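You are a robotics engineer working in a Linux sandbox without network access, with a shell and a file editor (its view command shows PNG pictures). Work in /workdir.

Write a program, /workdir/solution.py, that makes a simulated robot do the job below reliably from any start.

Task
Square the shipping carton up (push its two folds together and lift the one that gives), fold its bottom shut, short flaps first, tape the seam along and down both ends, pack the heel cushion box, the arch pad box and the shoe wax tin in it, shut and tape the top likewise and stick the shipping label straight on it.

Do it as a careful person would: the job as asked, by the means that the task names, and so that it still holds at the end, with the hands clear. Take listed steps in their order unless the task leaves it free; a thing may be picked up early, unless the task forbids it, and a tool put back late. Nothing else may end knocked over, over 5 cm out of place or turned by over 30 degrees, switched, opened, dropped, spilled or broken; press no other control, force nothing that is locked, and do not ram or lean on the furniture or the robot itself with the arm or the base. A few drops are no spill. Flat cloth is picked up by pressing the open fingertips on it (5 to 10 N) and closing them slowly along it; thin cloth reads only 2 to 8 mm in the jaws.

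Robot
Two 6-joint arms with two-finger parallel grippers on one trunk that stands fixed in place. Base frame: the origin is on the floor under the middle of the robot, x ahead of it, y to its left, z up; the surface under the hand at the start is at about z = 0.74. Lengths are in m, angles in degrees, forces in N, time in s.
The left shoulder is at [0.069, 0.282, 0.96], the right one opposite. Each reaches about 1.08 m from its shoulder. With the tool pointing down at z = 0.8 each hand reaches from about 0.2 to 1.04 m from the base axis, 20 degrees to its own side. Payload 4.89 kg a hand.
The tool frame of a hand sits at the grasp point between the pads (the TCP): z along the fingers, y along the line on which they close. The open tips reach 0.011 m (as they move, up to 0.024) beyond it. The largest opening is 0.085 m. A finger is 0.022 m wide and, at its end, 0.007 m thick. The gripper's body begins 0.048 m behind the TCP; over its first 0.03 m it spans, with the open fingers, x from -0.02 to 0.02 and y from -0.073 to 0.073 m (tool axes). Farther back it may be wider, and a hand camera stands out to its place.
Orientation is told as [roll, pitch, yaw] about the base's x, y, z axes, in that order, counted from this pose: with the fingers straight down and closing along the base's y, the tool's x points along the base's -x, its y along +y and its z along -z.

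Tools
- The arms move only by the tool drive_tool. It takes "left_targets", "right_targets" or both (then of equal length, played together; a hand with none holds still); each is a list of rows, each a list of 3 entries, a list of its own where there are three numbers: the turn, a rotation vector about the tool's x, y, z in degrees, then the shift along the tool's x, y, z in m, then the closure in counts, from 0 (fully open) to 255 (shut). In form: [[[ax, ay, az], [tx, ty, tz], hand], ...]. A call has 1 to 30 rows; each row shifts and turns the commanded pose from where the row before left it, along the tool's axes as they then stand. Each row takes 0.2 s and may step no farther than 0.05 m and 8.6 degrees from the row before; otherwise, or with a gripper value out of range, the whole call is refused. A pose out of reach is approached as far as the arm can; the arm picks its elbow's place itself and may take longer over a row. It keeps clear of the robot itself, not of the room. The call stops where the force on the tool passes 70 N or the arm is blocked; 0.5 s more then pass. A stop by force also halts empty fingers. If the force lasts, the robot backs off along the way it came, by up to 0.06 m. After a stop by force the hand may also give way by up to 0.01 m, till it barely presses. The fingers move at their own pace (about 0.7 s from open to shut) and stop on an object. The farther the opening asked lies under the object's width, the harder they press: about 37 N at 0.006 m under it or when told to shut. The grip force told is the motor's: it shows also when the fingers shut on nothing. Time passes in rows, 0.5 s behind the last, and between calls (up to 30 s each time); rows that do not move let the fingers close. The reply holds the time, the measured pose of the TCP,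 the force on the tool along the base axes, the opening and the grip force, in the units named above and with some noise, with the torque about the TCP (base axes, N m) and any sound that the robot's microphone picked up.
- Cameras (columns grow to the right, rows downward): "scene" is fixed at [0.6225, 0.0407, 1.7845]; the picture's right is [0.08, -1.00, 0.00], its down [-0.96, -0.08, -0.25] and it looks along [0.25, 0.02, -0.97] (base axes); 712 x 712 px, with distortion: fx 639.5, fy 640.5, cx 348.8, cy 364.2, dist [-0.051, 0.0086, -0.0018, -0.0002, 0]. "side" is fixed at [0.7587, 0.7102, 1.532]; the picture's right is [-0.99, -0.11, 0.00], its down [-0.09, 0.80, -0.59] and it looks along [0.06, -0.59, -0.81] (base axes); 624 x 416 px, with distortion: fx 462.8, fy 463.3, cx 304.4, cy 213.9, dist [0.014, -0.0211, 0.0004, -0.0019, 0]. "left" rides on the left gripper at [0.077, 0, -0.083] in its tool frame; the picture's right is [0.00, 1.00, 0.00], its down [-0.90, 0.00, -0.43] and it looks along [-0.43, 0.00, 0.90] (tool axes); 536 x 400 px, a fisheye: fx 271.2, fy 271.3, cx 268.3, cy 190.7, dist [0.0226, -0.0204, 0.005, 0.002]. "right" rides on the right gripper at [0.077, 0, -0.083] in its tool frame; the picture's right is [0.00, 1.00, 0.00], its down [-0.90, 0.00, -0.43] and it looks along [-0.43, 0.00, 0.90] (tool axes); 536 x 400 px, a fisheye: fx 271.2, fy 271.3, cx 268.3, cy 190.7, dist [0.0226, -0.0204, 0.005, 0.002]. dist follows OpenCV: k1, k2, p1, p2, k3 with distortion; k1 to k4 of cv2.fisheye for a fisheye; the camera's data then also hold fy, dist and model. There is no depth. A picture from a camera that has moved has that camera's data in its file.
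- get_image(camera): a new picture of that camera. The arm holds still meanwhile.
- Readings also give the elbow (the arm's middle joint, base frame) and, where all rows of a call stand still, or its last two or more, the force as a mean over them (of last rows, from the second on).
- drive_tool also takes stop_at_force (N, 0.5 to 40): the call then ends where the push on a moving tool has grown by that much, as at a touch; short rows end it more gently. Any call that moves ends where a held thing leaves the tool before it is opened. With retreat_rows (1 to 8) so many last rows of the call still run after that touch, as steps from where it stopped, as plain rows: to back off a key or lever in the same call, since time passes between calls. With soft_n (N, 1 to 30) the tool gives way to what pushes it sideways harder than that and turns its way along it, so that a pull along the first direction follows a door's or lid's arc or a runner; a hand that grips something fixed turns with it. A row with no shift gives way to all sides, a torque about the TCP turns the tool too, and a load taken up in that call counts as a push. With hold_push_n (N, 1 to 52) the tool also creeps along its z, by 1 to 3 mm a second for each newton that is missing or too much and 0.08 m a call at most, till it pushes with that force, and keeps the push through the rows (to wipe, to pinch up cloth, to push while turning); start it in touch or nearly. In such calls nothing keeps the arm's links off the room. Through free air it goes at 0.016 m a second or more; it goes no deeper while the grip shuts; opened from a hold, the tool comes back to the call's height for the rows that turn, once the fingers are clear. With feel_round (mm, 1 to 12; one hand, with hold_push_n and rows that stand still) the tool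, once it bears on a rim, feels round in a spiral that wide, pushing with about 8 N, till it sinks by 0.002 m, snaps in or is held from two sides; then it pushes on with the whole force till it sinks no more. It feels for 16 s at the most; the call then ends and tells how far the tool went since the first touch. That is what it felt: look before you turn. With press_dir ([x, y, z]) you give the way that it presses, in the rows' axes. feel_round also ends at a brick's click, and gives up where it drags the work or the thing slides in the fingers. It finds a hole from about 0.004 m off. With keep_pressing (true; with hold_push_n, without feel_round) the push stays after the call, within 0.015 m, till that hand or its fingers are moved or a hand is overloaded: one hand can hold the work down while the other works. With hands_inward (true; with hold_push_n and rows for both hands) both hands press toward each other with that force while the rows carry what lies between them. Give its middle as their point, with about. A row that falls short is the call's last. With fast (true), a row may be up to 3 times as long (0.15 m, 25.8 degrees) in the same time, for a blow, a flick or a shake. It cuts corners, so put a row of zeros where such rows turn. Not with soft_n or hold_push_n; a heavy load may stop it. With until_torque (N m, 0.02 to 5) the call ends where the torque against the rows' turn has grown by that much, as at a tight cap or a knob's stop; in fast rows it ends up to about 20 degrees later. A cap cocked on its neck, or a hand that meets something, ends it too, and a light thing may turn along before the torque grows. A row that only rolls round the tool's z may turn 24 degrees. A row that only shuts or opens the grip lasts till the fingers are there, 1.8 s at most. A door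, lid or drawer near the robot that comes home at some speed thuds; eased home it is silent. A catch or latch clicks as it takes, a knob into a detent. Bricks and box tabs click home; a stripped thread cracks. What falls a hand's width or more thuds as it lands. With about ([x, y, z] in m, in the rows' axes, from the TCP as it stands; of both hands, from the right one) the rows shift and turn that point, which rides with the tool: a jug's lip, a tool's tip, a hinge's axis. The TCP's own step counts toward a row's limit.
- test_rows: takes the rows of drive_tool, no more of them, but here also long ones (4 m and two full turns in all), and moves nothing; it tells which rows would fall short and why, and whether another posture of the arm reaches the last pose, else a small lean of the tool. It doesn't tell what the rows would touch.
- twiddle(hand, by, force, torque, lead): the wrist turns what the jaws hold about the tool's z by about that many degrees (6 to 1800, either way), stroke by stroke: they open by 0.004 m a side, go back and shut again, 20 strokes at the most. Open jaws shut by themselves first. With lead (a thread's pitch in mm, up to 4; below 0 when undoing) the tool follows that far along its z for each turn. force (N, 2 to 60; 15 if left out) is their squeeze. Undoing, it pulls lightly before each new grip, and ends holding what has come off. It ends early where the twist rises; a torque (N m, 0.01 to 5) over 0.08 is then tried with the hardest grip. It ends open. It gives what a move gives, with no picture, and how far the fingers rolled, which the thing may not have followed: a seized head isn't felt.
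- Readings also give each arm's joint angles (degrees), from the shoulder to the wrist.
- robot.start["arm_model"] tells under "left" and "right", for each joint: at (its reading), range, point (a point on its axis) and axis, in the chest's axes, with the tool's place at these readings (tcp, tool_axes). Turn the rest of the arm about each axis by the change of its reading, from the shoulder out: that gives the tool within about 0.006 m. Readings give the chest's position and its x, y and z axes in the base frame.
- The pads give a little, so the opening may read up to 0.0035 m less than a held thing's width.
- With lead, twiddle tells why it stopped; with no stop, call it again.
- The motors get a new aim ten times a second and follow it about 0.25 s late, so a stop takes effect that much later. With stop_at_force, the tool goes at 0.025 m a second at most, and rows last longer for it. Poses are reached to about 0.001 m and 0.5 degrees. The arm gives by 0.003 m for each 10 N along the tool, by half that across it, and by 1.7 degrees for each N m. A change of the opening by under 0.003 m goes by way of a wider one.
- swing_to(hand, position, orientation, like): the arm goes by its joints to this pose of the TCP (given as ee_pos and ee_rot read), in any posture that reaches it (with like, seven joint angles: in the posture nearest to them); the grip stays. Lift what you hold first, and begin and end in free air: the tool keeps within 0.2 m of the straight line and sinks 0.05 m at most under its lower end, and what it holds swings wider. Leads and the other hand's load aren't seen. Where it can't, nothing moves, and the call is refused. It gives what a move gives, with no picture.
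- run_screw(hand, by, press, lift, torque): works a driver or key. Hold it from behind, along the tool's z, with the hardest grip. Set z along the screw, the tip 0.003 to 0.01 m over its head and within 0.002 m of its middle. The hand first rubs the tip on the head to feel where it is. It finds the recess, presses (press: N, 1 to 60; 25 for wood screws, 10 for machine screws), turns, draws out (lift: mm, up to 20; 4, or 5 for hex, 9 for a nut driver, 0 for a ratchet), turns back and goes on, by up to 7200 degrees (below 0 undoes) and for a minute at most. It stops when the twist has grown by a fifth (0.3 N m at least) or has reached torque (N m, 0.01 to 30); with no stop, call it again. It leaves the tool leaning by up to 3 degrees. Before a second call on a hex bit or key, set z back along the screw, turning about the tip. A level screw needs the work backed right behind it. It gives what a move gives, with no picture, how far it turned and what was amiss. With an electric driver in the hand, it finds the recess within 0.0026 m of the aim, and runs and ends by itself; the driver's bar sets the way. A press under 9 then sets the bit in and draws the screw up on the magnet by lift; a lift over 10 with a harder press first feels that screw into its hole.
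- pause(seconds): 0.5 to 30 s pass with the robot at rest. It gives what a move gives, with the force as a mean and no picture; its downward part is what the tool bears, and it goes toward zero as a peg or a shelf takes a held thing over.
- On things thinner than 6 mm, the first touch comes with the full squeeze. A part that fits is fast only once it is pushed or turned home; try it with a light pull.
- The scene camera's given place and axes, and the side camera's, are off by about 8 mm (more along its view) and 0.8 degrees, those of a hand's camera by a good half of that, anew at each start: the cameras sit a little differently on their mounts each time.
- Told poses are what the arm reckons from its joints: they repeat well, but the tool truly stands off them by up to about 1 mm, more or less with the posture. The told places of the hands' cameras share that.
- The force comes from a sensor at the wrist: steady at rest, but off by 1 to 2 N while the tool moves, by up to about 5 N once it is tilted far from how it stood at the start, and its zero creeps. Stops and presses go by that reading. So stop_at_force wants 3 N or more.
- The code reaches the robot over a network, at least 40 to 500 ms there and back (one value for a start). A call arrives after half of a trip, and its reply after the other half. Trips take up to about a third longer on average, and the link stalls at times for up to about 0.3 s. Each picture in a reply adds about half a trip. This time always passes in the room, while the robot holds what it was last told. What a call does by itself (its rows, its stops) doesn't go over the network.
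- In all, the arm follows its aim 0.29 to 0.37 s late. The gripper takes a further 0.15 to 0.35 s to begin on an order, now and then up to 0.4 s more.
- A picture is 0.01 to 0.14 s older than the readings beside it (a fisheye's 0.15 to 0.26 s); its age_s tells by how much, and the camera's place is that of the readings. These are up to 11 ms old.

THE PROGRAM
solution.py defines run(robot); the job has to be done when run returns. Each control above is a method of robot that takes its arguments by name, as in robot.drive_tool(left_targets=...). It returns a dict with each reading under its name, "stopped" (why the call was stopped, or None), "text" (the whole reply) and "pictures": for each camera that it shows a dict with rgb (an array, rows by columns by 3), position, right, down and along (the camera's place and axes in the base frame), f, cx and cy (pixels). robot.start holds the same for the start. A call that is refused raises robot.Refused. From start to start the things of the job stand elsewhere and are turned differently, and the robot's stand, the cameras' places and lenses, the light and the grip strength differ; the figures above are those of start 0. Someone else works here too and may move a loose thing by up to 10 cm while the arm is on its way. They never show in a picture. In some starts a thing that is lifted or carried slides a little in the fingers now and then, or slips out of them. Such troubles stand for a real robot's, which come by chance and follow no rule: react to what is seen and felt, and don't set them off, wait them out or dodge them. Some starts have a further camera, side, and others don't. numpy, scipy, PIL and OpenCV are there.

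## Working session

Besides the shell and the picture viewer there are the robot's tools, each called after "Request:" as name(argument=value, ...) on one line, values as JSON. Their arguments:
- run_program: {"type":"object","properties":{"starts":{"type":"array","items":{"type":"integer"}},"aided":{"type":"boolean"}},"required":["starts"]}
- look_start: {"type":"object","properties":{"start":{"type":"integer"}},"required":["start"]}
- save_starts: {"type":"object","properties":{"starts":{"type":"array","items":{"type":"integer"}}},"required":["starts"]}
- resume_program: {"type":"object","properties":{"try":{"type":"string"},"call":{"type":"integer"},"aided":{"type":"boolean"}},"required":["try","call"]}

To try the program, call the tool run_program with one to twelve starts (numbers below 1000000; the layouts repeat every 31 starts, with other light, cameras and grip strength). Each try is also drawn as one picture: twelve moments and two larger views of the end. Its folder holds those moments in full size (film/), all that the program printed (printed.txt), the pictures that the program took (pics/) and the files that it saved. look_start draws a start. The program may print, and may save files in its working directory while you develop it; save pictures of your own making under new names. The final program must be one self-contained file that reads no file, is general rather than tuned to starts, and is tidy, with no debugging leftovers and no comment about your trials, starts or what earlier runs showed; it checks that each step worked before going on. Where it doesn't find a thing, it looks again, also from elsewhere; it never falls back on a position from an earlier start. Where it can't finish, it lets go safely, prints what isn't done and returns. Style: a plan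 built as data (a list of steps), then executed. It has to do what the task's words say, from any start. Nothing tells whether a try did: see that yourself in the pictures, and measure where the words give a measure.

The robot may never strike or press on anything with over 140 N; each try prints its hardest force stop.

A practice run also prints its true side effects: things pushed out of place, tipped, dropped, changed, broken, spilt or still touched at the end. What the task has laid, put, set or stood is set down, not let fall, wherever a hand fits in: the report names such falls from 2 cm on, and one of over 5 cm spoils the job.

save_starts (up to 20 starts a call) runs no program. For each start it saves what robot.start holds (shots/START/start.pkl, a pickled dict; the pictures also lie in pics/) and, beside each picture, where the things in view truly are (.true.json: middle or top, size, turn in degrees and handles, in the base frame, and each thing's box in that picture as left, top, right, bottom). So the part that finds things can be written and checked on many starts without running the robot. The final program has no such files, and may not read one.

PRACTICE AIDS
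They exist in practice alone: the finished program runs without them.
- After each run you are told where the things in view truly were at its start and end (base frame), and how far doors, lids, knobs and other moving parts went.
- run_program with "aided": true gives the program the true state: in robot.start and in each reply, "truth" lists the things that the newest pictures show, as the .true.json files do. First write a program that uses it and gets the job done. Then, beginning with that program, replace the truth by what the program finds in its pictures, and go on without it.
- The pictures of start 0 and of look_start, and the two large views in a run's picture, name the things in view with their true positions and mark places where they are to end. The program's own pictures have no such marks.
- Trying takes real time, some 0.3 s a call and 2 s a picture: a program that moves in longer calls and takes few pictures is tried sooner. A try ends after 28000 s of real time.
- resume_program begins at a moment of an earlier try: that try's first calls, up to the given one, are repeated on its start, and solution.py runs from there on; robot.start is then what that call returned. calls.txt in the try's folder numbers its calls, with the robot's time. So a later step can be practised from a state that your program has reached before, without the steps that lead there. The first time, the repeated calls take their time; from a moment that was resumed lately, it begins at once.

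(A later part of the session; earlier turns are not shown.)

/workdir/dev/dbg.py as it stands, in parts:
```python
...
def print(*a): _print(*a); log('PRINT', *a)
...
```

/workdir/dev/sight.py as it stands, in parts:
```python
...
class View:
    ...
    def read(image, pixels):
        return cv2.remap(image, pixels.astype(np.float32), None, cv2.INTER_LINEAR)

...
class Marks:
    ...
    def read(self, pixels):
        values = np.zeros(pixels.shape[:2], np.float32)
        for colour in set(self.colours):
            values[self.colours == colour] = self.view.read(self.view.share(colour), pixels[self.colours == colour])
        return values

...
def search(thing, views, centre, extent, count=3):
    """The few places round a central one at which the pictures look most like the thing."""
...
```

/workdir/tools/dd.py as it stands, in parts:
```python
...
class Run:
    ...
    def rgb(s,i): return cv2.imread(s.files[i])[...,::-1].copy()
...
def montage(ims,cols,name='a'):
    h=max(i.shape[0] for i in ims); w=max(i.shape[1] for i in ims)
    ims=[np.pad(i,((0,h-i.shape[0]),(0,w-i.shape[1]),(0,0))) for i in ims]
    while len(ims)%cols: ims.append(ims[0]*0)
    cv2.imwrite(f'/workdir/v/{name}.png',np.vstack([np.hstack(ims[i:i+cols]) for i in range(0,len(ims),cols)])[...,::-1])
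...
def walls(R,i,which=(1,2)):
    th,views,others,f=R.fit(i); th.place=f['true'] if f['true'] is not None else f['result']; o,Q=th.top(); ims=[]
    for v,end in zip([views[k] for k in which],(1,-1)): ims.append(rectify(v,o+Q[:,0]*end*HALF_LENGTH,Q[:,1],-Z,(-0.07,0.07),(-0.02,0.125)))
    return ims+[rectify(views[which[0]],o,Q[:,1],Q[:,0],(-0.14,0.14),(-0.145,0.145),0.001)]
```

```bash
cd /workdir && cut -c1-210 runs/031_start2/log.txt | sed -n 1,330p
```

```text
== step 0 find the things on the bench after call 0 rss 98
  1   1.9 survey:1082/tr[5] |l 642 323 1134 F0.2 -0.4 0.3 o85.3 |r 641 -264 1134 F-0.6 0.1 -1.1 o85.3
  6   7.5 survey:1088/tr[11] |l 754 114 1049 F-0.8 -0.9 1.6 o85.3 |r 655 -76 1048 F-0.2 0.3 -1.1 o85.3
 10  11.8 survey:1088/tr[8] |l 656 24 1048 F-0.4 -1.2 1.0 o85.3 |r 754 -166 1048 F-1.5 -0.5 -0.7 o85.3
   loc#0 tape gun 937.1 -260.9 90.2 | sh 0.89 fm 47 n 331 fits 3 cpu 3.1 | err -2.4 1.6 0.2
   loc#1 label fee 708.5 -339.9 0.1 75.0 | sh 0.99 fm 90 n 264 fits 3 cpu 1.1 | err -0.5 0.1 0.1
   loc#2 heel cush 854.4 450.9 9.0 9.0 | sh 0.77 fm 60 n 292 fits 3 cpu 1.4 | err 1.4 1.9 0.0
   loc#3 arch pad  865.9 370.1 8.9 9.0 | sh 0.85 fm 54 n 293 fits 3 cpu 1.4 | err 0.9 0.1 -0.1
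   loc#4 shoe wax  877.1 291.6 0.0 9.0 | sh 0.89 fm 94 n 363 fits 3 cpu 0.5 | err 0.1 -0.4 0.0
   loc#5 order boa 866.2 372.3 8.3 | sh 0.95 fm 82 n 401 fits 3 cpu 0.5
== step 1 make room at the folds of the carton after call 13 rss 205
== step 2 push the folds together and lift one after call 13 rss 205
 14  28.1 open_up:1279/tr/ap[22] |l 788 196 872 F-0.4 -0.2 0.4 o52.4 |r 786 -238 872 F-0.3 -0.5 -0.8 o52.1
   loc#6 carton 787.5 -20.3 -0.2 2.1 0.0 0.0 0.0 | sh 0.98 fm 158 n 380 fits 1 cpu 0.1 | err -0.5 -0.3 -0.2 0.1 0.0 0.0 lw=2 z742 tilt0
 19  31.5 open_up:1281[2] |l 788 195 782 F0.2 0.6 0.4 o52.4 |r 786 -238 783 F-0.6 0.4 -0.8 o52.4
 20  34.4 open_up:1285[10] |l 788 190 761 F-0.6 5.8 0.3 o52.4 |r 786 -232 792 F-0.8 -5.3 -0.9 o52.4
 21  36.6 open_up:1286[7] |l 789 190 761 F-0.2 30.7 1.1 o52.4 |r 787 -229 791 F-1.2 -30.7 3.8 o52.4
 22  40.7 open_up:1287[16] |l 788 192 761 F0.3 3.9 -0.2 o52.4 |r 787 -124 924 F-1.2 -4.6 3.0 o52.4
 23  44.3 open_up:1288[0] |l 788 191 761 F0.1 4.8 -0.8 o52.4 |r 787 -124 924 F-0.5 -4.5 3.3 o52.4
 24  46.8 open_up:1289[8] |l 788 196 791 F-0.3 0.8 0.1 o52.4 |r 786 -224 855 F0.0 -0.1 -0.6 o52.4
 25  52.1 open_up:1292/tr/fi[19] |l 649 64 1038 F0.3 -1.2 1.5 o85.3 |r 696 -148 1038 F-0.2 0.2 -0.9 o85.3
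   loc#7 carton 786.7 -15.0 -0.2 17.4 0.0 0.0 0.0 | sh 0.98 fm 160 n 484 fits 8 cpu 1.3 | err -0.8 -0.0 0.1 0.1 0.0 0.0 lw=17 z742 tilt0
== step 3 set the carton square after call 29 rss 244
 30  61.0 set_square:1308/tr/ap[19] |l 582 56 806 F2.0 -2.3 1.7 o0.0 |r 780 -233 870 F0.3 0.1 0.4 o0.0
   loc#8 carton 787.3 -14.4 -0.3 17.4 0.0 0.0 0.0 | sh 0.69 fm 116 n 468 fits 4 cpu 0.9 | err -0.2 0.6 -0.0 0.1 0.0 0.0 z742 tilt0
 35  65.5 set_square:1309[4] |l 663 57 774 F1.5 -1.6 1.5 o0.0 |r 780 -229 800 F0.0 0.4 -1.3 o0.0
 36  67.2 set_square:1311[4] |l 662 57 766 F1.6 -0.9 11.0 o0.0
 37  71.9 set_square:1312[19] |r 781 52 889 F0.6 -1.0 0.1 o0.0
 38  80.6 set_square:1313[0] |l 662 57 766 F1.5 -1.0 11.0 o0.0 |r 781 53 889 F0.1 -1.0 -0.3 o0.0
 39  83.2 set_square:1314[9] |r 780 -149 910 F-0.8 0.1 -0.1 o0.0
 40  84.7 set_square:1315[3] |l 583 58 805 F2.5 -2.2 1.6 o0.0 |r 780 -160 939 F0.4 0.1 -1.1 o0.0
 41  90.0 set_square:1317/tr/fi[19] |l 649 135 1101 F-0.3 -1.1 1.1 o85.3 |r 696 -76 1100 F-0.2 0.5 -1.0 o85.3
   loc#9 carton 799.7 59.1 -5.8 79.3 0.0 0.0 0.0 | sh 0.86 fm 151 n 547 fits 8 cpu 1.3 | err -0.3 -0.4 0.4 -0.5 0.0 0.0 lw=80 z742 tilt0
== step 4 stand it bottom up after call 45 rss 244
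 46  98.6 carry:1355/tr/ap[17] |l 812 224 838 F0.5 -3.7 4.0 o50.5 |r 779 -106 838 F-1.0 0.5 -1.4 o50.5
   loc#10 carton 799.7 59.1 -5.9 79.3 0.0 0.0 0.0 | sh 0.77 fm 107 n 334 fits 1 cpu 0.1 | err -0.3 -0.4 0.2 -0.5 0.0 0.0 lw=80 z742 tilt0
 51 102.6 carry:1357[5] |l 809 194 838 F0.9 8.4 4.7 o50.8 |r 782 -76 840 F-1.5 -10.2 2.7 o51.3
 52 106.3 carry:1360[14] |l 740 165 899 F-0.6 11.8 1.8 o50.8 |r 741 -106 900 F-1.0 -12.8 -0.4 o50.8
 53 108.8 carry:1361[8] |l 740 191 884 F-0.2 -0.5 2.5 o50.5 |r 739 -131 884 F-1.9 0.9 0.4 o50.5
 54 113.7 carry:1362/tr/fi[18] |l 597 110 1149 F0.0 -0.8 1.2 o85.3 |r 644 -101 1149 F-0.9 -0.2 -0.9 o85.3
   loc#11 carton 735.3 28.8 -0.6 90.5 0.3 1.4 90.0 | sh 0.85 fm 214 n 639 fits 4 cpu 0.7 | err 0.8 -0.7 -0.3 0.2 0.4 1.4 lw=90 z881 tilt90
== step 5 turn its bottom seam to the gun after call 58 rss 244
 59 124.2 carry:1355/tr/ap[21] |l 735 196 886 F0.3 -3.9 3.2 o50.5 |r 730 -136 886 F-1.6 0.6 -1.3 o50.5
   loc#12 carton 735.1 29.2 -0.7 90.3 0.5 0.7 90.0 | sh 0.96 fm 150 n 410 fits 1 cpu 0.2 | err 0.6 -0.3 -0.4 -0.0 0.5 0.7 lw=90 z881 tilt90
 64 128.2 carry:1357[5] |l 734 164 886 F0.3 9.6 3.5 o50.5 |r 731 -107 886 F-0.9 -11.3 -1.9 o50.5
 65 131.9 carry:1360[14] |l 630 114 900 F-9.3 7.1 1.6 o50.8 |r 836 -63 902 F9.2 -8.6 -1.2 o50.8
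 66 134.3 carry:1361[8] |l 611 130 885 F1.9 -2.7 2.6 o50.5 |r 856 -76 885 F-1.9 0.6 -0.6 o50.5
 67 139.1 carry:1362/tr/fi[17] |l 598 109 1150 F0.7 -1.6 1.0 o85.3 |r 644 -101 1150 F-0.1 0.0 -0.9 o85.3
   loc#13 carton 735.8 28.2 49.7 90.0 0.6 0.5 90.0 | sh 0.91 fm 214 n 716 fits 4 cpu 0.7 | err 0.8 -0.3 -0.2 -0.1 0.7 0.5 lw=90 z881 tilt90
== step 6 fold the short bottom flaps after call 71 rss 283
 72 148.2 fold_short_flaps:1389/tr/ap[12] |l 613 129 1009 F0.4 -1.2 1.7 o0.0 |r 848 -73 1012 F0.0 -0.7 -0.3 o0.0
   loc#14 carton 735.4 28.5 49.9 90.0 0.5 0.4 90.0 | sh 0.86 fm 157 n 552 fits 1 cpu 0.1 | err 0.4 -0.0 -0.0 -0.1 0.6 0.4 lw=90 z881 tilt90
 77 152.7 fold_short_flaps:1390[8] |l 688 64 956 F-1.4 -0.5 5.1 o0.0 |r 772 -9 956 F2.5 -1.5 5.2 o0.0
 78 154.7 fold_short_flaps:1391[2] |l 685 65 928 F0.2 -1.0 5.0 o0.0 |r 775 -10 930 F-0.8 0.6 4.7 o0.0
 79 159.4 fold_short_flaps:1392[0] |l 685 66 927 F1.9 -3.4 3.7 o0.0 |r 775 -10 929 F-0.6 0.7 4.4 o0.0
 80 161.4 fold_short_flaps:1393[6] |l 638 106 1020 F0.8 -1.8 1.1 o0.0 |r 823 -52 1025 F-0.5 -0.5 -0.5 o0.0
 81 165.2 fold_short_flaps:1395/tr/fi[12] |l 599 108 1149 F0.5 -1.4 1.2 o85.3 |r 644 -103 1150 F0.0 0.8 0.4 o84.8
   loc#15 carton 727.4 34.7 49.2 87.8 72.7 0.3 90.0 | sh 0.91 fm 278 n 772 fits 4 cpu 0.7 | err 1.4 0.7 -0.1 -0.1 2.4 0.3 ftf=1 lbf=67 lw=88 rbf=73 z881 tilt90
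== step 7 fold the long bottom flaps after call 85 rss 324
 86 172.4 fold_long_flaps:1417/tr/ap[15] |l 740 48 1055 F0.8 0.4 -0.1 o85.3 |r 638 -69 1036 F-0.4 -0.4 -1.1 o50.0
   loc#16 carton 727.1 33.4 49.5 87.8 72.7 0.3 90.0 | sh 0.90 fm 119 n 375 fits 1 cpu 0.2 | err 1.1 -0.6 0.2 -0.1 2.4 0.3 ftf=1 lbf=67 lw=88 rbf=73 z881 tilt90
 91 177.0 fold_long_flaps:1418[8] |l 754 64 918 F-0.1 -0.3 5.3 o85.3
 92 179.9 fold_long_flaps:1419[10] |r 700 2 958 F2.0 2.7 5.6 o50.0
 93 181.6 fold_long_flaps:1420[4] |l 740 47 1070 F0.1 0.5 -0.1 o85.3
 94 185.2 fold_long_flaps:1421/tr[13] |l 812 132 1032 F-0.5 0.0 0.8 o50.5
 95 187.9 fold_long_flaps:1422[9] |l 753 63 960 F-2.8 -1.5 7.3 o50.5
 96 192.5 fold_long_flaps:1423[0] |l 753 63 960 F-2.4 -1.7 6.4 o50.5 |r 700 1 957 F1.0 2.0 3.9 o50.0
 97 194.2 fold_long_flaps:1424[4] |l 785 101 1032 F-1.0 -0.1 0.6 o50.5 |r 670 -35 1033 F-0.1 0.2 -1.4 o50.0
 98 198.3 fold_long_flaps:1426/tr/fi[14] |l 590 113 1149 F0.4 -1.5 1.3 o85.3 |r 636 -98 1149 F-0.7 -0.3 -0.8 o84.8
   loc#17 carton 727.1 34.0 49.2 87.8 89.1 49.8 90.0 | sh 0.91 fm 205 n 714 fits 4 cpu 0.8 | err 1.1 0.0 -0.2 -0.1 0.2 -1.0 bbf=49 fbf=53 ftf=1 lbf=89 lw=88 rbf=89 z881 tilt90
== step 8 tape the bottom after call 102 rss 324
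103 206.5 take:1442/tr/ap[20] |r 904 -461 848 F0.8 -0.3 -0.6 o54.8 T0.11 0.13 0.03 g0
   loc#18 tape gun 939.3 -264.0 89.5 | sh 1.00 fm 32 n 115 fits 1 cpu 0.1 | err -0.2 -1.5 -0.5
107 209.6 take:1444[2] |r 903 -456 808 F-0.1 -0.5 0.6 o54.8 T0.06 0.00 0.01 g0
108 212.1 take:1445[1] |r 904 -449 770 F-1.1 -0.7 0.0 o54.8 T0.10 -0.12 0.02 g0
109 213.8 take:1446/gr[1] |r 904 -449 769 F0.1 0.0 -0.7 o21.9 T-0.19 -0.04 0.01 g39
110 215.4 take:1456[4] |r 893 -450 839 F-0.2 0.2 -5.8 o21.9 T-0.26 -0.08 0.00 g40
   HELD#19 tape gun 0.6 -0.6 -0.6 0.2 share 0.95 firm 7 seen 21
113 218.7 tape:1539/tr/ap[4] |l 680 76 1056 F0.3 -1.3 2.0 o85.3
   loc#20 carton 727.0 34.0 49.3 87.8 89.1 49.8 90.0 | sh 0.88 fm 108 n 465 fits 1 cpu 0.1 | err 1.0 -0.0 -0.1 -0.1 0.2 -1.0 bbf=49 fbf=53 lbf=89 lw=88 rbf=89 z881 tilt90
117 223.1 tape:1541[9] |l 679 76 952 F2.1 -3.5 17.0 o67.2
118 230.3 tape:1545/tr[29] |r 889 -105 1068 F-0.9 1.1 -5.9 o21.9 T0.16 -0.08 -0.13 g40
   HELD#21 tape gun 0.4 1.6 -4.9 -3.5 share 1.00 firm 2 seen 21
121 233.4 tape:1547[4] |r 882 -93 1066 F-1.3 2.1 -6.2 o21.9 T0.17 -0.14 -0.29 g40
122 235.1 tape:1552[4] |r 873 -87 1067 F-0.9 0.5 -5.9 o21.9 T0.04 -0.27 -0.21 g40
123 236.5 tape:1552[3] |r 870 -84 1067 F0.6 -2.6 -6.5 o21.9 T-0.22 -0.61 -0.12 g40
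124 238.0 tape:1552[3] |r 868 -83 1066 F3.4 -2.6 -5.9 o21.9 T-0.39 -0.84 -0.11 g40 heard: rip
125 243.9 tape:1555[25] |r 798 -24 1134 F0.1 -0.6 5.7 o21.9 T0.18 -0.30 -0.07 g40 heard: rip, rip
126 246.8 tape:1558[10] |r 733 33 1133 F-0.4 0.1 2.5 o21.9 T0.01 -0.37 -0.13 g40 heard: rip
127 248.8 tape:1563[2] |l 652 99 982 F0.1 -1.1 1.6 o85.3
128 252.2 tape:1564/tr[12] |l 777 93 990 F-1.1 -0.4 0.9 o0.0
129 254.1 tape:1566[5] |l 777 92 959 F-3.3 2.3 11.8 o0.0
130 255.5 tape:1567[3] |l 777 92 959 F-4.9 2.8 17.3 o0.0
131 257.0 tape:1567[3] |l 777 92 959 F-5.5 2.8 19.2 o0.0
132 263.9 tape:1569[30] |r 512 223 988 F-1.0 1.2 -2.2 o21.9 T-0.21 -0.18 -0.21 g40 heard: rip, rip, rip, rip
133 265.3 tape:1569[3] |r 507 228 981 F-1.4 0.8 -3.4 o21.9 T-0.09 -0.24 -0.18 g40
134 268.8 tape:1571[13] |r 494 238 956 F-5.9 6.1 -4.7 o21.9 T0.24 0.17 -0.23 g40 heard: rip
135 270.9 tape:1573[6] |r 494 238 928 F-4.8 5.1 -5.1 o21.9 T0.27 0.12 -0.15 g40 heard: rip
136 275.5 tape:1576[19] |r 545 194 1037 F-0.9 1.3 -6.5 o22.4 T0.28 -0.02 -0.18 g40 heard: rip
137 277.6 tape:1576[6] |r 563 178 1053 F-1.4 2.0 -7.0 o22.4 T0.43 0.10 -0.16 g40
138 279.3 tape:1576[4] |r 572 171 1060 F-5.4 4.4 -4.8 o22.4 T0.68 0.52 -0.09 g40 heard: snap
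139 281.4 tape:1579[6] |l 778 93 1009 F-0.9 -0.4 0.5 o0.0 |r 551 189 1059 F-0.5 1.1 -6.3 o22.4 T0.27 0.00 -0.11 g40
== step 9 put the gun back after call 139 rss 324
140 288.7 put_back:1498/tr[30] |l 620 420 1080 F-0.4 0.2 0.3 o85.3 |r 894 -456 900 F-0.3 0.4 -4.4 o21.9
141 289.7 put_back:1498/tr[1] |l 621 420 1079 F0.1 -0.3 0.8 o85.3 |r 893 -449 874 F0.3 -0.5 -4.1 o21.9
   HELD#22 tape gun 0.6 -1.0 0.2 -0.9 share 0.95 firm 7 seen 21
144 293.0 put_back:1500[5] |r 903 -450 789 F0.7 -0.2 -3.5 o21.9
145 295.1 set_down:1485[8] |r 903 -450 769 F-0.9 -0.5 -4.4 o21.9 STOP in row 7 (right hand): the force on the tool changed
146 296.8 set_down:1492/gr[1] |r 903 -450 770 F0.3 -0.6 -0.1 o55.6
147 298.1 put_back:1505[2] |r 902 -466 849 F-1.0 -0.1 -1.3 o55.6
== step 10 check the bottom tape after call 147 rss 324
148 304.7 check_tape:1595/tr[27] |l 612 130 1107 F-0.3 -2.4 2.5 o85.3 |r 766 -110 1106 F-0.2 -0.9 -1.2 o85.3
   loc#23 carton 730.3 31.5 51.0 88.8 89.6 88.2 90.0 | sh 0.84 fm 121 n 474 fits 4 cpu 0.8 | err 0.3 -0.0 -0.5 0.9 -0.3 -2.0 bbf=90 fbf=90 lbf=90 lw=88 rbf=90 z881 tilt90
   tape |31 40 -16 |27 42 -19 |28 45 -18 |30 47 -11 |34 48 1 |38 49 16 |42 47 32 |- - 31 |- - 26 |- 49 - |- 48 -
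== step 11 lay the carton on its side after call 152 rss 324
153 312.3 carry:1355/tr/ap[17] |l 599 132 886 F1.9 -2.6 1.9 o50.5 |r 856 -76 885 F-0.9 0.3 -0.6 o50.5
   loc#24 carton 730.2 31.3 51.2 88.8 89.6 88.2 90.0 | sh 0.81 fm 91 n 315 fits 1 cpu 0.2 | err 0.2 -0.2 -0.4 0.9 -0.3 -2.0 bbf=90 fbf=90 lbf=90 lw=88 rbf=90 z881 tilt90
158 316.3 carry:1357[5] |l 622 112 886 F-9.4 5.8 1.4 o50.8 |r 833 -58 887 F10.7 -6.9 -0.6 o50.8
159 322.3 carry:1360[26] |l 740 166 853 F-1.2 12.5 1.8 o50.8 |r 741 -106 852 F-0.4 -13.2 -1.5 o50.8
160 324.8 carry:1361[8] |l 740 190 837 F-0.5 -1.0 2.3 o50.5 |r 740 -130 836 F-1.1 1.1 -1.7 o50.5
161 332.1 carry:1362/tr/fi[29] |l 597 109 1102 F-0.3 -1.2 1.4 o85.3 |r 644 -100 1101 F-0.7 0.1 -0.6 o85.3
   loc#25 carton 737.8 30.6 0.9 88.2 0.0 0.0 180.0 | sh 0.89 fm 167 n 527 fits 1 cpu 0.2 | err 0.8 0.1 -0.1 0.3 0.0 0.0 bbf=90 btf=1 fbf=90 lbf=90 lw=88 rbf=90 z925 tilt180
== step 12 stand it top up after call 165 rss 328
166 340.3 carry:1355/tr/ap[20] |l 718 195 838 F0.2 -4.3 4.2 o50.5 |r 724 -135 838 F-0.9 1.4 -1.3 o50.5
   loc#26 carton 736.7 30.1 1.0 88.2 0.0 0.0 180.0 | sh 0.71 fm 66 n 230 fits 4 cpu 1.0 | err -0.3 -0.4 0.0 0.3 0.0 0.0 bbf=90 fbf=90 lbf=90 lw=88 rbf=90 z925 tilt180
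171 345.1 carry:1357[5] |l 719 165 840 F1.6 10.3 4.7 o50.8 |r 723 -106 838 F-1.4 -14.0 -0.3 o51.3
172 348.2 carry:1360[14] |l 734 166 858 F-1.5 0.8 4.1 o50.5 |r 734 -106 857 F-1.9 -2.4 2.1 o50.5 STOP in row 12 (right hand): the held thing left the tool
173 350.2 carry:1360[4] |l 743 166 821 F0.2 13.5 1.0 o51.3 |r 741 -105 822 F-2.7 -14.7 0.7 o50.8
174 352.6 carry:1361[8] |l 741 190 805 F-0.5 -0.9 1.7 o50.5 |r 742 -130 805 F-1.4 0.5 -0.8 o50.5
175 359.7 carry:1362/tr/fi[28] |l 595 110 1056 F0.1 -1.5 1.5 o85.3 |r 643 -98 1057 F0.4 0.0 -0.9 o85.3
   loc#27 carton 738.8 30.4 -0.7 87.9 0.6 1.9 270.0 | sh 0.93 fm 155 n 450 fits 4 cpu 0.8 | err 1.8 0.4 -0.2 -0.0 0.6 1.1 bbf=90 btf=1 lbf=90 lw=88 rbf=90 z792 tilt90
== step 13 turn its top seam to the gun after call 179 rss 328
180 368.8 carry:1355/tr/ap[21] |l 739 196 807 F-0.5 -3.1 3.1 o50.5 |r 735 -134 808 F-1.1 0.6 -0.2 o50.5
   loc#28 carton 738.0 29.6 -0.6 87.9 0.6 1.9 270.0 | sh 0.87 fm 88 n 266 fits 1 cpu 0.2 | err 1.0 -0.4 -0.1 -0.0 0.6 1.1 bbf=90 btf=1 fbf=90 lbf=90 lw=88 rbf=90 z792 tilt90
185 372.7 carry:1357[5] |l 739 166 808 F2.5 10.9 4.6 o51.3 |r 736 -106 808 F-3.3 -15.0 0.4 o51.3
186 376.4 carry:1360[14] |l 632 115 821 F-7.8 7.9 3.0 o51.3 |r 838 -61 823 F8.1 -9.7 -2.6 o51.3
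187 378.9 carry:1361[8] |l 612 130 804 F1.6 -3.2 2.0 o50.5 |r 858 -76 807 F-1.6 0.7 -0.5 o50.5
188 383.7 carry:1362/tr/fi[17] |l 595 110 1056 F-0.5 -1.3 1.7 o85.3 |r 643 -98 1057 F0.3 0.6 -0.8 o85.3
   loc#29 carton 736.6 27.8 49.3 88.0 0.7 1.6 270.0 | sh 0.89 fm 145 n 507 fits 4 cpu 0.7 | err 1.6 0.8 -0.4 0.1 0.7 0.8 bbf=90 btf=1 lbf=90 lw=88 rbf=90 z792 tilt90
== step 14 pack the heel cushion box after call 192 rss 328
      choose [0] 0.015
193 390.3 take:1442/tr/ap[12] |l 860 451 855 F-0.3 -0.4 0.6 o72.4
197 393.7 take:1444[3] |l 858 450 816 F-0.3 0.1 0.8 o72.4
198 396.1 take:1445[1] |l 857 450 776 F-1.0 0.4 1.3 o72.4
199 398.5 take:1446/gr[1] |l 857 450 776 F-0.9 0.8 0.7 o50.8
200 400.2 take:1456[4] |l 846 450 845 F-0.7 0.4 -0.3 o50.8
   HELD#31 heel cushion box 2.8 1.6 0.2 0.0 share 1.00 firm 11 seen 34
203 405.1 pack:1626/tr/ap[12] |l 724 69 988 F-0.5 0.2 0.0 o50.8
   loc#32 carton 734.5 28.4 49.6 88.0 0.7 1.6 270.0 | sh 0.73 fm 57 n 236 fits 4 cpu 0.6 | err -0.5 1.4 -0.1 0.1 0.7 0.8 bbf=90 btf=1 fbf=90 lbf=90 lw=88 z792 tilt90
   HELD#33 heel cushion box 3.1 1.7 0.3 0.1 share 1.00 firm 11 seen 34
209 412.0 pack:1629[11] |l 733 79 821 F-0.9 -0.1 0.4 o50.8
210 415.4 set_down:1485[15] |l 733 79 774 F-0.9 0.1 2.4 o50.8 STOP in row 14 (left hand): the force on the tool changed
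211 416.9 set_down:1492/gr[1] |l 733 79 774 F-1.1 0.4 0.7 o63.7
212 419.2 pack:1631[7] |l 726 74 995 F-1.3 0.4 1.0 o63.7
== step 15 pack the arch pad box after call 212 rss 328
      choose [0] 0.009
213 422.3 take:1442/tr/ap[10] |l 872 372 855 F-0.2 -0.7 0.4 o70.7
217 425.6 take:1444[3] |l 869 371 815 F-0.7 -0.1 0.7 o70.7
218 428.1 take:1445[1] |l 866 371 775 F-0.4 0.1 1.3 o70.7
219 430.5 take:1446/gr[1] |l 866 371 776 F-0.3 0.0 1.4 o44.8
220 432.1 take:1456[4] |l 856 371 845 F-0.7 0.3 0.0 o44.8
   HELD#35 arch pad box -0.2 1.8 -0.4 -0.9 share 1.00 firm 12 seen 32
223 437.0 pack:1626/tr/ap[12] |l 777 22 990 F-1.0 0.8 0.0 o44.8
   loc#36 carton 735.5 32.6 48.1 88.0 0.7 1.6 270.0 | sh 0.78 fm 48 n 227 fits 1 cpu 0.1 | err -0.5 0.6 0.2 0.1 0.7 1.5 bbf=90 btf=1 fbf=90 ftf=-1 lw=88 rbf=90 z792 tilt90
   HELD#37 arch pad box 0.4 1.5 -0.1 -0.7 share 1.00 firm 12 seen 32
229 443.4 pack:1629[11] |l 778 25 823 F-0.8 0.0 0.1 o44.8
230 446.9 set_down:1485[15] |l 778 25 774 F-0.8 0.3 1.7 o44.8 STOP in row 15 (left hand): the force on the tool changed
231 448.4 set_down:1492/gr[1] |l 778 25 774 F-1.2 0.5 0.5 o58.9
232 450.7 pack:1631[7] |l 777 26 995 F-0.6 0.2 0.5 o58.9
== step 16 pack the shoe wax tin after call 232 rss 328
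233 457.4 take:1442/tr/ap[28] |l 889 304 854 F-1.6 -0.1 1.2 o74.8
237 460.7 take:1444[3] |l 884 297 815 F-1.0 -0.1 1.2 o74.8
238 463.1 take:1445[1] |l 878 291 776 F-1.1 0.1 1.1 o74.8
239 465.7 take:1446/gr[1] |l 878 291 776 F-0.7 0.0 0.8 o55.6
240 467.4 take:1456[4] |l 867 291 845 F-1.2 0.3 -0.3 o55.6
   HELD#39 shoe wax tin -1.6 2.5 -0.2 -1.2 share 1.00 firm 10 seen 44
243 472.1 pack:1626/tr/ap[11] |l 678 24 990 F-1.0 0.6 0.6 o55.6
   loc#40 carton 737.4 31.6 47.9 88.0 0.7 1.6 270.0 | sh 0.80 fm 45 n 219 fits 1 cpu 0.1 | err 1.4 -0.4 0.0 0.1 0.7 1.5 bbf=90 btf=1 fbf=90 ftf=-1 lbf=90 lw=88 z792 tilt90
   HELD#41 shoe wax tin -0.2 2.3 -1.9 0.9 share 1.00 firm 9 seen 44
249 478.5 pack:1629[11] |l 673 14 820 F-0.6 0.2 0.3 o55.6
250 481.9 set_down:1485[15] |l 673 14 774 F-1.2 -0.3 2.1 o55.6 STOP in row 14 (left hand): the force on the tool changed
251 483.5 set_down:1492/gr[1] |l 673 14 774 F-1.5 -0.2 1.0 o66.7
252 485.7 pack:1631[7] |l 676 17 995 F-0.7 0.4 0.6 o67.2
== step 17 fold the short top flaps after call 252 rss 328
253 490.1 fold_short_flaps:1389/tr/ap[15] |l 616 135 921 F-0.6 -2.0 2.6 o0.0 |r 847 -73 923 F-0.3 -0.4 0.1 o0.0
   loc#42 carton 737.3 33.5 47.7 88.0 0.7 1.6 270.0 | sh 0.87 fm 122 n 360 fits 1 cpu 0.1 | err 1.3 2.0 -0.4 0.1 0.7 2.1 bbf=90 ftf=-1 lbf=90 lw=88 rbf=90 z792 tilt90
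258 494.8 fold_short_flaps:1390[8] |l 690 70 868 F-1.8 0.6 6.3 o0.0 |r 773 -5 867 F-0.5 -2.0 3.4 o0.0
259 496.5 fold_short_flaps:1391[2] |l 689 72 845 F-0.7 -1.5 6.2 o0.0 |r 775 -6 845 F0.2 0.7 4.1 o0.0
260 501.2 fold_short_flaps:1392[0] |l 689 72 844 F-0.8 -1.6 6.1 o0.0 |r 775 -6 845 F0.8 0.8 4.4 o0.0
261 503.3 fold_short_flaps:1393[6] |l 641 115 932 F-0.3 -2.0 2.5 o0.0 |r 823 -50 937 F-0.6 0.6 -0.3 o0.0
262 507.0 fold_short_flaps:1395/tr/fi[12] |l 599 112 1061 F-0.7 -1.2 2.3 o85.3 |r 646 -97 1061 F-0.2 0.4 -0.4 o85.3
   loc#43 carton 736.8 32.8 48.1 87.9 93.9 0.0 270.0 | sh 0.93 fm 210 n 601 fits 4 cpu 0.6 | err 0.8 0.8 -0.4 0.0 27.8 0.6 bbf=90 ftf=-1 lbf=90 ltf=66 lw=88 rbf=90 rtf=66 z792 tilt90 BAD
== step 18 fold the long top flaps after call 266 rss 328
267 513.9 fold_long_flaps:1417/tr/ap[15] |l 748 46 968 F-0.5 0.6 0.7 o85.3 |r 646 -68 948 F-0.1 0.3 -1.0 o50.5
   loc#44 carton 736.6 31.9 48.3 87.9 93.9 0.0 270.0 | sh 0.99 fm 78 n 284 fits 1 cpu 0.1 | err 0.6 -0.1 -0.1 0.0 27.8 0.6 bbf=90 fbf=90 ftf=-1 lbf=90 ltf=66 lw=88 rtf=66 z792 tilt90 BAD
272 518.5 fold_long_flaps:1418[8] |l 764 62 830 F0.3 0.8 6.4 o85.3
273 521.4 fold_long_flaps:1419[10] |r 710 2 871 F1.4 3.8 5.2 o50.5
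274 523.0 fold_long_flaps:1420[4] |l 748 45 983 F0.1 0.1 0.0 o85.3
275 525.2 fold_long_flaps:1421/tr[6] |l 822 129 944 F-1.1 0.6 1.3 o50.5
276 527.9 fold_long_flaps:1422[9] |l 762 61 872 F-3.9 -1.7 7.4 o50.8
277 532.6 fold_long_flaps:1423[0] |l 763 61 872 F-3.6 -1.7 6.9 o50.5 |r 710 1 870 F1.1 0.7 3.5 o50.5
278 534.2 fold_long_flaps:1424[4] |l 795 98 945 F-1.4 0.3 1.2 o50.5 |r 679 -34 946 F0.1 0.8 -1.0 o50.5
279 538.3 fold_long_flaps:1426/tr/fi[14] |l 598 111 1061 F-0.3 -1.4 1.2 o85.3 |r 646 -98 1061 F0.5 0.0 -1.0 o85.3
   loc#45 carton 736.5 32.2 48.2 88.0 91.2 49.5 270.0 | sh 0.95 fm 159 n 569 fits 4 cpu 0.7 | err 1.0 0.2 -0.2 0.1 2.3 -0.2 bbf=90 btf=51 ftf=48 lbf=90 ltf=89 lw=88 rbf=90 rtf=89 z792 tilt90
== step 19 tape the top after call 283 rss 328
284 546.2 take:1442/tr/ap[20] |r 902 -463 848 F-0.1 0.2 -0.2 o55.1 T0.00 0.00 0.00 g0
288 549.2 take:1444[2] |r 900 -456 809 F-0.1 0.2 -0.1 o55.1 T0.00 0.00 0.01 g0
289 551.7 take:1445[1] |r 900 -449 769 F0.1 -0.3 0.0 o55.1 T0.07 0.04 0.01 g0
290 553.4 take:1446/gr[1] |r 900 -449 769 F0.1 -0.2 0.7 o21.9 T-0.08 0.04 0.04 g40
291 555.0 take:1456[4] |r 890 -449 839 F-0.1 -0.3 -4.8 o21.9 T-0.21 -0.07 -0.01 g40
   HELD#47 tape gun -0.2 -0.3 -0.8 -0.0 share 0.95 firm 7 seen 21
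294 558.2 tape:1539/tr/ap[4] |l 689 74 968 F-2.1 -1.8 2.4 o85.3
   loc#48 carton 737.0 32.4 48.3 88.0 91.2 49.5 270.0 | sh 0.98 fm 83 n 361 fits 1 cpu 0.1 | err 1.5 0.4 -0.1 0.1 2.3 -0.2 bbf=90 btf=51 fbf=90 ftf=48 lbf=90 ltf=89 lw=88 rtf=89 z792 tilt90
298 562.7 tape:1541[9] |l 689 75 863 F1.4 -3.5 15.8 o67.2
299 570.0 tape:1545/tr[30] |r 903 -109 1004 F-0.9 1.3 -5.6 o21.9 T0.08 -0.06 -0.14 g40
300 571.1 tape:1545/tr[1] |r 897 -110 978 F-0.6 1.2 -6.0 o21.9 T0.14 -0.07 -0.10 g40
   HELD#49 tape gun -0.5 1.3 -7.6 -5.9 share 1.00 firm 2 seen 23
303 574.2 tape:1547[4] |r 892 -96 976 F-1.3 1.7 -5.8 o21.9 T0.13 -0.14 -0.24 g39
304 575.9 tape:1552[4] |r 883 -88 976 F0.7 -0.7 -6.4 o21.9 T-0.01 -0.43 -0.01 g40
305 577.3 tape:1552[3] |r 880 -86 976 F1.9 -1.5 -6.3 o21.9 T-0.21 -0.72 -0.05 g40 heard: rip
306 578.8 tape:1552[3] |r 879 -84 977 F3.3 -1.1 -5.7 o21.9 T-0.39 -0.80 -0.04 g40
307 580.3 tape:1552[3] |r 878 -84 977 F3.3 -2.1 -5.3 o21.9 T-0.47 -0.84 0.00 g40
308 586.1 tape:1555[25] |r 810 -24 1044 F-0.4 0.1 5.5 o21.9 T0.03 -0.17 -0.19 g40 heard: rip, rip
309 589.0 tape:1558[10] |r 746 34 1043 F0.1 0.7 3.2 o21.9 T-0.11 -0.31 -0.17 g40 heard: rip
310 591.0 tape:1563[2] |l 662 99 894 F-0.6 -1.5 1.6 o85.3
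311 594.5 tape:1564/tr[12] |l 788 90 901 F-1.3 0.0 0.8 o0.0
312 596.3 tape:1566[5] |l 787 89 870 F-3.7 0.6 9.3 o0.0
313 597.8 tape:1567[3] |l 787 90 870 F-5.7 1.1 16.6 o0.0
314 599.2 tape:1567[3] |l 787 90 870 F-6.0 1.2 18.5 o0.0
315 606.1 tape:1569[30] |r 529 228 901 F0.1 1.3 -5.3 o21.9 T0.10 -0.31 -0.12 g40 heard: rip, rip, rip, rip
316 607.6 tape:1569[3] |r 523 233 894 F-0.7 1.3 -4.3 o21.9 T0.02 -0.22 -0.19 g40
317 611.0 tape:1571[13] |r 511 244 872 F-7.0 7.9 0.5 o21.9 T-0.45 -0.74 -0.22 g40 heard: rip
318 613.1 tape:1573[6] |r 512 243 841 F-4.3 4.5 -6.2 o21.9 T0.34 0.02 -0.40 g40 heard: rip
319 617.6 tape:1576[18] |r 561 198 950 F-1.7 2.3 -6.2 o21.9 T0.23 -0.08 -0.37 g40
320 619.6 tape:1576[6] |r 579 183 964 F-1.3 2.7 -6.5 o21.9 T0.33 -0.02 -0.32 g40
321 621.3 tape:1576[4] |r 588 175 971 F-4.7 5.0 -4.8 o21.9 T0.67 0.39 -0.18 g40 heard: snap
322 623.6 tape:1579[7] |l 787 90 921 F-1.6 0.0 0.4 o0.0 |r 567 194 971 F-1.5 1.7 -6.5 o21.9 T0.26 -0.08 -0.29 g40
== step 20 put the gun back after call 322 rss 328
323 631.1 put_back:1498/tr[30] |l 620 420 1080 F-0.8 0.2 0.4 o85.3 |r 892 -454 898 F-0.3 0.3 -4.1 o21.9
324 632.2 put_back:1498/tr[1] |l 620 420 1080 F-0.5 0.2 0.1 o85.3 |r 891 -447 872 F0.2 0.2 -3.9 o21.9
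   HELD#50 tape gun -0.8 -0.8 0.8 2.8 share 1.00 firm 9 seen 22
327 635.7 put_back:1500[6] |r 901 -448 791 F-1.0 0.4 -4.5 o21.9
328 637.9 set_down:1485[8] |r 901 -449 770 F-0.3 0.4 -2.6 o21.9 STOP in row 8 (right hand): the force on the tool changed
329 639.7 set_down:1492/gr[1] |r 901 -449 770 F-1.4 -0.8 -0.2 o55.6
330 641.0 put_back:1505[2] |r 901 -459 850 F-0.9 -0.1 -0.1 o55.6
== step 21 check the top tape after call 330 rss 328
331 647.8 check_tape:1595/tr[28] |l 622 129 1019 F-0.8 -2.0 3.0 o85.3 |r 812 -96 1017 F-0.4 0.0 -0.6 o85.3
   loc#51 carton 741.8 28.5 50.4 87.1 88.9 88.7 270.0 | sh 0.91 fm 110 n 464 fits 4 cpu 0.7 | err 0.3 0.5 -0.2 -0.8 -1.1 -1.4 bbf=90 btf=90 ftf=90 lbf=90 ltf=90 lw=88 rbf=90 rtf=90 z792 tilt90
   tape |34 42 -17 |28 44 -14 |29 47 -2 |30 49 14 |32 51 29 |37 50 27 |40 49 26 |- - 51 |- - 45 |- 52 - |- 52 -
== step 22 peel the label off the feeder after call 335 rss 328
336 655.1 peel_label:1650/tr/ap[17] |r 589 -339 828 F-0.7 1.6 -1.6 o30.0
340 658.3 peel_label:1651[3] |r 632 -338 826 F-0.9 1.4 -2.0 o30.0
341 660.2 peel_label:1652[5] |r 633 -338 833 F2.2 3.1 4.2 o0.8
342 663.7 peel_label:1653[13] |r 653 -337 953 F-0.8 1.8 -0.9 o0.3
343 667.5 peel_label:1656/tr[13] |l 806 140 993 F-1.3 -1.4 2.3 o85.3 |r 694 21 994 F0.0 0.7 -1.5 o0.3
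== step 23 stick the label on after call 345 rss 328
346 670.2 lay_label:1674/tr/ap[1] |l 806 140 993 F-1.4 -1.0 2.3 o85.3 |r 694 21 995 F0.1 1.0 -0.8 o0.3
   loc#53 carton 742.7 27.6 50.6 87.1 88.9 88.7 270.0 | sh 0.84 fm 91 n 345 fits 1 cpu 0.2 | err 1.2 -0.4 0.0 -0.8 -1.1 -1.4 bbf=90 btf=90 fbf=90 ftf=90 lbf=90 ltf=90 lw=88 rtf=90 z792 tilt90
351 677.0 lay_label:1676[19] |r 664 44 871 F-0.3 1.5 1.8 o0.3
      choose [-8. -8.  0.] 0.019
352 684.2 lay_label:1680/tr[30] |l 762 -17 908 F-1.0 0.7 1.1 o50.5
353 685.8 lay_label:1680/tr[4] |l 757 -30 903 F-0.7 0.7 0.5 o50.5
354 689.5 lay_label:1681[14] |l 729 -7 871 F-1.4 0.8 4.5 o50.5
355 691.2 lay_label:1683[4] |r 664 43 871 F0.5 1.1 -1.4 o8.1
356 694.6 lay_label:1684[13] |r 610 89 938 F0.6 0.6 -0.4 o8.1
357 700.1 lay_label:1685[23] |l 681 32 934 F-1.6 0.4 0.5 o50.5
== step 24 check the label after call 357 rss 328
358 706.6 check_label:1689/tr/fi[25] |l 605 108 1062 F-1.0 -1.3 1.8 o85.3 |r 652 -101 1060 F-0.7 0.8 -0.6 o85.3
   loc#54 carton 740.6 28.9 49.9 87.6 88.7 87.2 270.0 | sh 0.92 fm 147 n 490 fits 4 cpu 0.7 | err 0.6 0.4 -0.3 -0.3 -1.2 -2.8 bbf=90 btf=90 ftf=90 lbf=90 ltf=90 lw=88 rbf=90 rtf=90 z792 tilt90
   loc#55 label 717.3 -3.5 140.6 106.5 | sh 1.00 fm 59 n 174 fits 1 cpu 0.1 | err 0.3 -0.5 -0.4
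== step 25 take the hands away after call 362 rss 328
363 712.5 withdraw:1698/tr[9] |l 620 421 1080 F-0.5 0.0 0.8 o85.3 |r 620 -418 1080 F0.1 0.4 -0.6 o85.3
PRINT The carton is packed, taped and labelled.
```

```bash
cd /workdir && cat > /tmp/w.py <<'E'
exec(open('/workdir/tools/dd.py').read())
import re
ims=[]
for name in sys.argv[1:]:
    R=Run(name); L=open(R.dir+'/log.txt').read().split('\n')
    idx=[int(re.search(r'loc#(\d+)',L[i-1])[1]) for i,l in enumerate(L) if l.startswith('   tape') and 'loc#' in L[i-1]]
    for i in idx[:2]: ims+=walls(R,i)
montage(ims,6)
E
python3 /tmp/w.py 031_start2 031_start3
```

```text
(no output)
```

View /workdir/v/a.png

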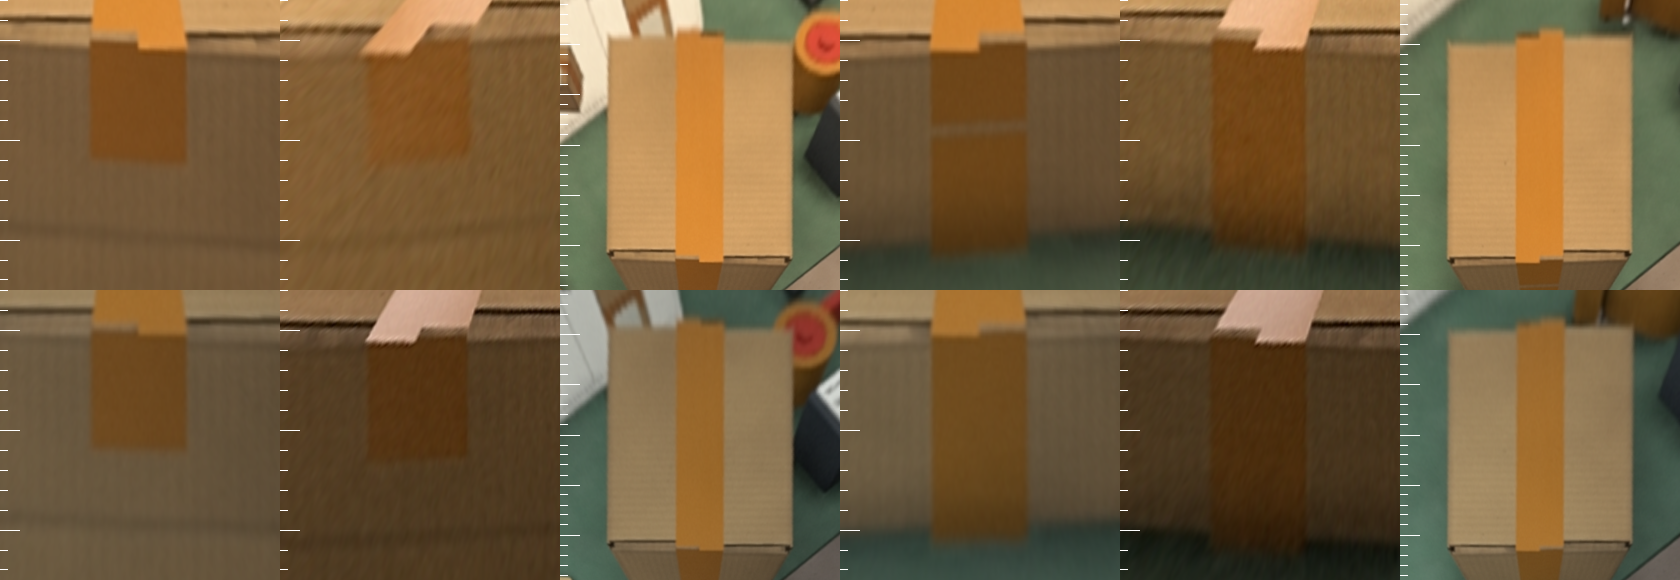

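View /workdir/runs/031_start2/film.png

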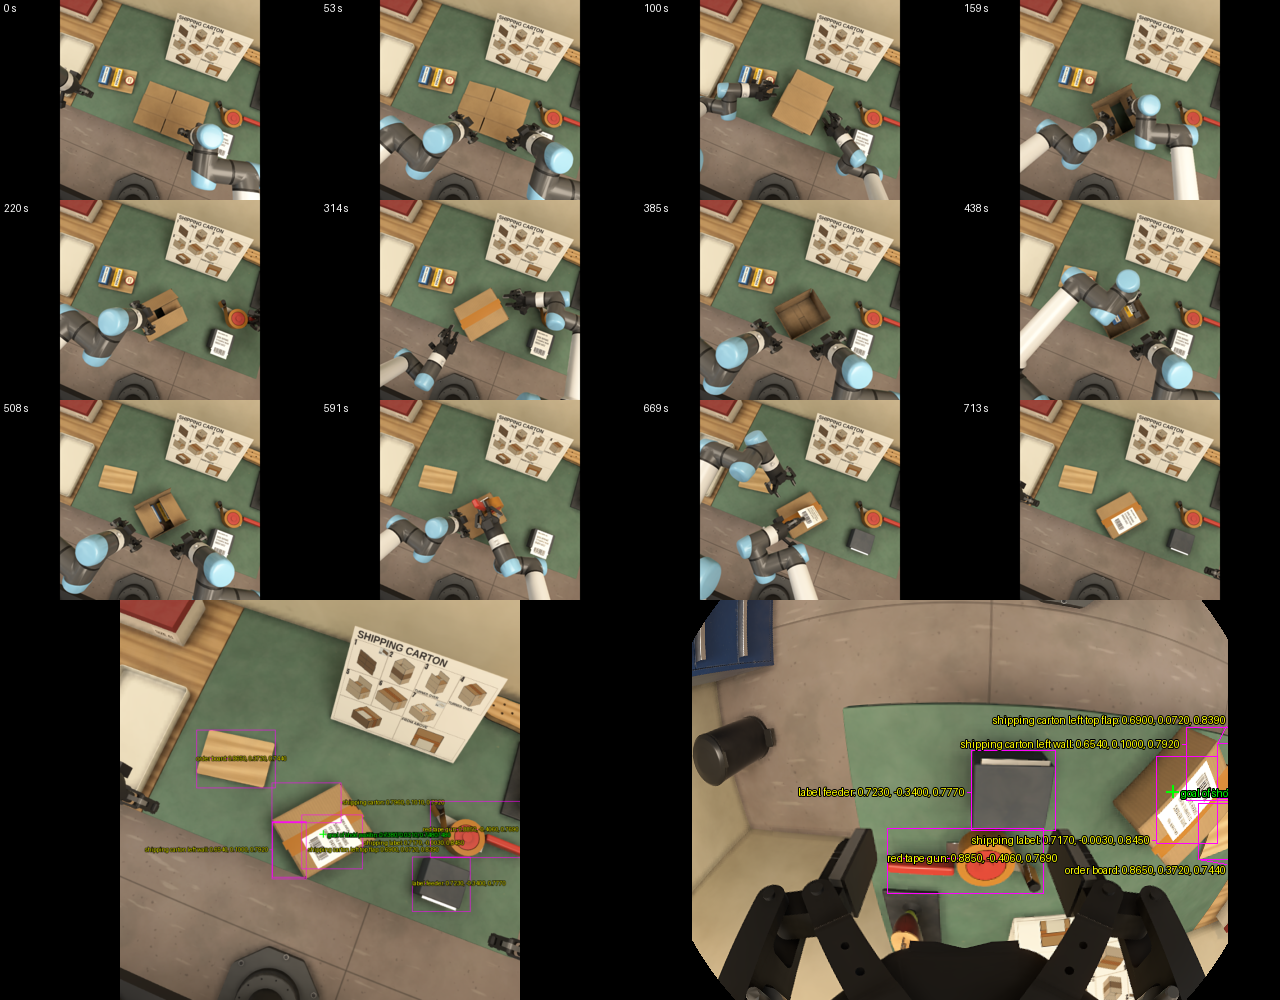

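```bash
cd /workdir && cat > /tmp/c.py <<'E'
exec(open('/workdir/tools/dd.py').read())
R=Run('031_start2')
im=cv2.imread('runs/031_start2/film/11_713s.png'); print(im.shape)
a=R.rgb(0)
i=len(R.files)-3
b=R.rgb(i); c=R.rgb(i+1); d=R.rgb(i+2)
montage([cv2.resize(b[40:300,360:690],None,fx=3,fy=3,interpolation=cv2.INTER_CUBIC),cv2.resize(d,None,fx=1.8,fy=1.8,interpolation=cv2.INTER_CUBIC)],2)
E
python3 /tmp/c.py; cat shots/2/pics/000_scene.true.json 2>/dev/null | head -c 3000; ls shots/2 shots/2/pics
```

```text
(400, 640, 3)
{"time_s": 0.0, "things": [{"name": "shipping carton", "centre": [0.788, 0.07, 0.742], "size": [0.22, 0.101, 0.004], "yaw": -90.0, "tilt": 0, "foot_top_z": [0.74, 0.743]}, {"name": "heel cushion box", "centre": [0.853, 0.449, 0.767], "size": [0.11, 0.052, 0.036], "yaw": -171.0, "tilt": 0, "foot_top_z": [0.749, 0.785], "box": [135, 233, 186, 304]}, {"name": "shipping carton inside", "top": [0.743, 0.07, 0.833], "size": [0.208, 0.168], "yaw": -90.0}, {"name": "arch pad box", "centre": [0.865, 0.37, 0.764], "size": [0.12, 0.046, 0.03], "yaw": -171.0, "tilt": 0, "foot_top_z": [0.749, 0.779], "box": [181, 242, 228, 316]}, {"name": "shoe wax tin", "centre": [0.877, 0.292, 0.761], "size": [0.056, 0.056, 0.025], "yaw": -171.0, "tilt": 0, "foot_top_z": [0.749, 0.774], "box": [232, 271, 265, 305]}, {"name": "shipping label", "centre": [0.709, -0.34, 0.815], "size": [0.092, 0.138, 0.0], "yaw": -90.0, "tilt": 0, "foot_top_z": [0.815, 0.816], "box": [562, 468, 616, 566]}, {"name": "shipping carton back bottom flap", "centre": [0.692, -0.11, 0.752], "handles": [[0.654, -0.146, 0.752]], "moves": "turns", "axis": [0.0, -1.0, 0.0], "pivot": [0.737, -0.11, 0.752], "now": 0.0, "shut_open": [90.0, 0.0], "box": [359, 425, 475, 520]}, {"name": "shipping carton right bottom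 flap", "centre": [0.696, -0.13, 0.745], "handles": [[0.658, -0.101, 0.744]], "moves": "turns", "axis": [0.0, 1.0, -0.03], "pivot": [0.741, -0.13, 0.745], "now": -0.0, "shut_open": [90.0, 0.0]}, {"name": "shipping carton back wall", "centre": [0.788, -0.11, 0.752], "moves": "turns", "axis": [-1.0, 0.0, 0.0], "pivot": [0.788, -0.22, 0.75], "now": 178.0, "shut_open": [90.0, 0.0], "box": [376, 368, 519, 459]}, {"name": "shipping carton right wall", "centre": [0.788, -0.13, 0.745], "moves": "turns", "axis": [-1.0, 0.0, 0.0], "pivot": [0.788, -0.04, 0.743], "now": 2.0, "shut_open": [90.0, 0.0]}, {"name": "label feeder", "centre": [0.723, -0.34, 0.777], "size": [0.12, 0.118, 0.075], "yaw": -90.0, "tilt": 0, "foot_top_z": [0.74, 0.815], "box": [576, 465, 623, 554]}, {"name": "shipping carton back top flap", "centre": [0.884, -0.11, 0.752], "handles": [[0.922, -0.11, 0.752]], "moves": "turns", "axis": [0.0, 1.0, 0.0], "pivot": [0.839, -0.11, 0.752], "now": 0.0, "shut_open": [90.0, 0.0], "box": [399, 322, 532, 414]}, {"name": "shipping carton right top flap", "centre": [0.88, -0.13, 0.745], "handles": [[0.918, -0.13, 0.745]], "moves": "turns", "axis": [0.0, -1.0, 0.03], "pivot": [0.835, -0.13, 0.745], "now": -0.0, "shut_open": [90.0, 0.0]}, {"name": "shipping carton front bottom flap", "centre": [0.692, 0.07, 0.742], "handles": [[0.654, 0.106, 0.742]], "moves": "turns", "axis": [0.0, 1.0, 0.0], "pivot": [0.737, 0.07, 0.742], "now": 0.0, "shut_open": [90.0, 0.0], "box": [259, 424, 378, 483]}, {"name": "shipping carton left bottom flap", "centre": [0.696, 0.09, 0.749], "handles": [[0.658, 0.061, 0.75]], "moves": "turns", "axis": [0.0, -1.0, 0.03], "pivot": [0.741, 0.09, 0.749], "now": 0.0, "shut_open": [90.0, 0shots/2:
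pics
start.pkl

shots/2/pics:
000_left.json
000_left.png
000_left.true.json
000_right.json
000_right.png
000_right.true.json
000_scene.json
000_scene.png
000_scene.true.json
000_side.json
000_side.png
000_side.true.json
```

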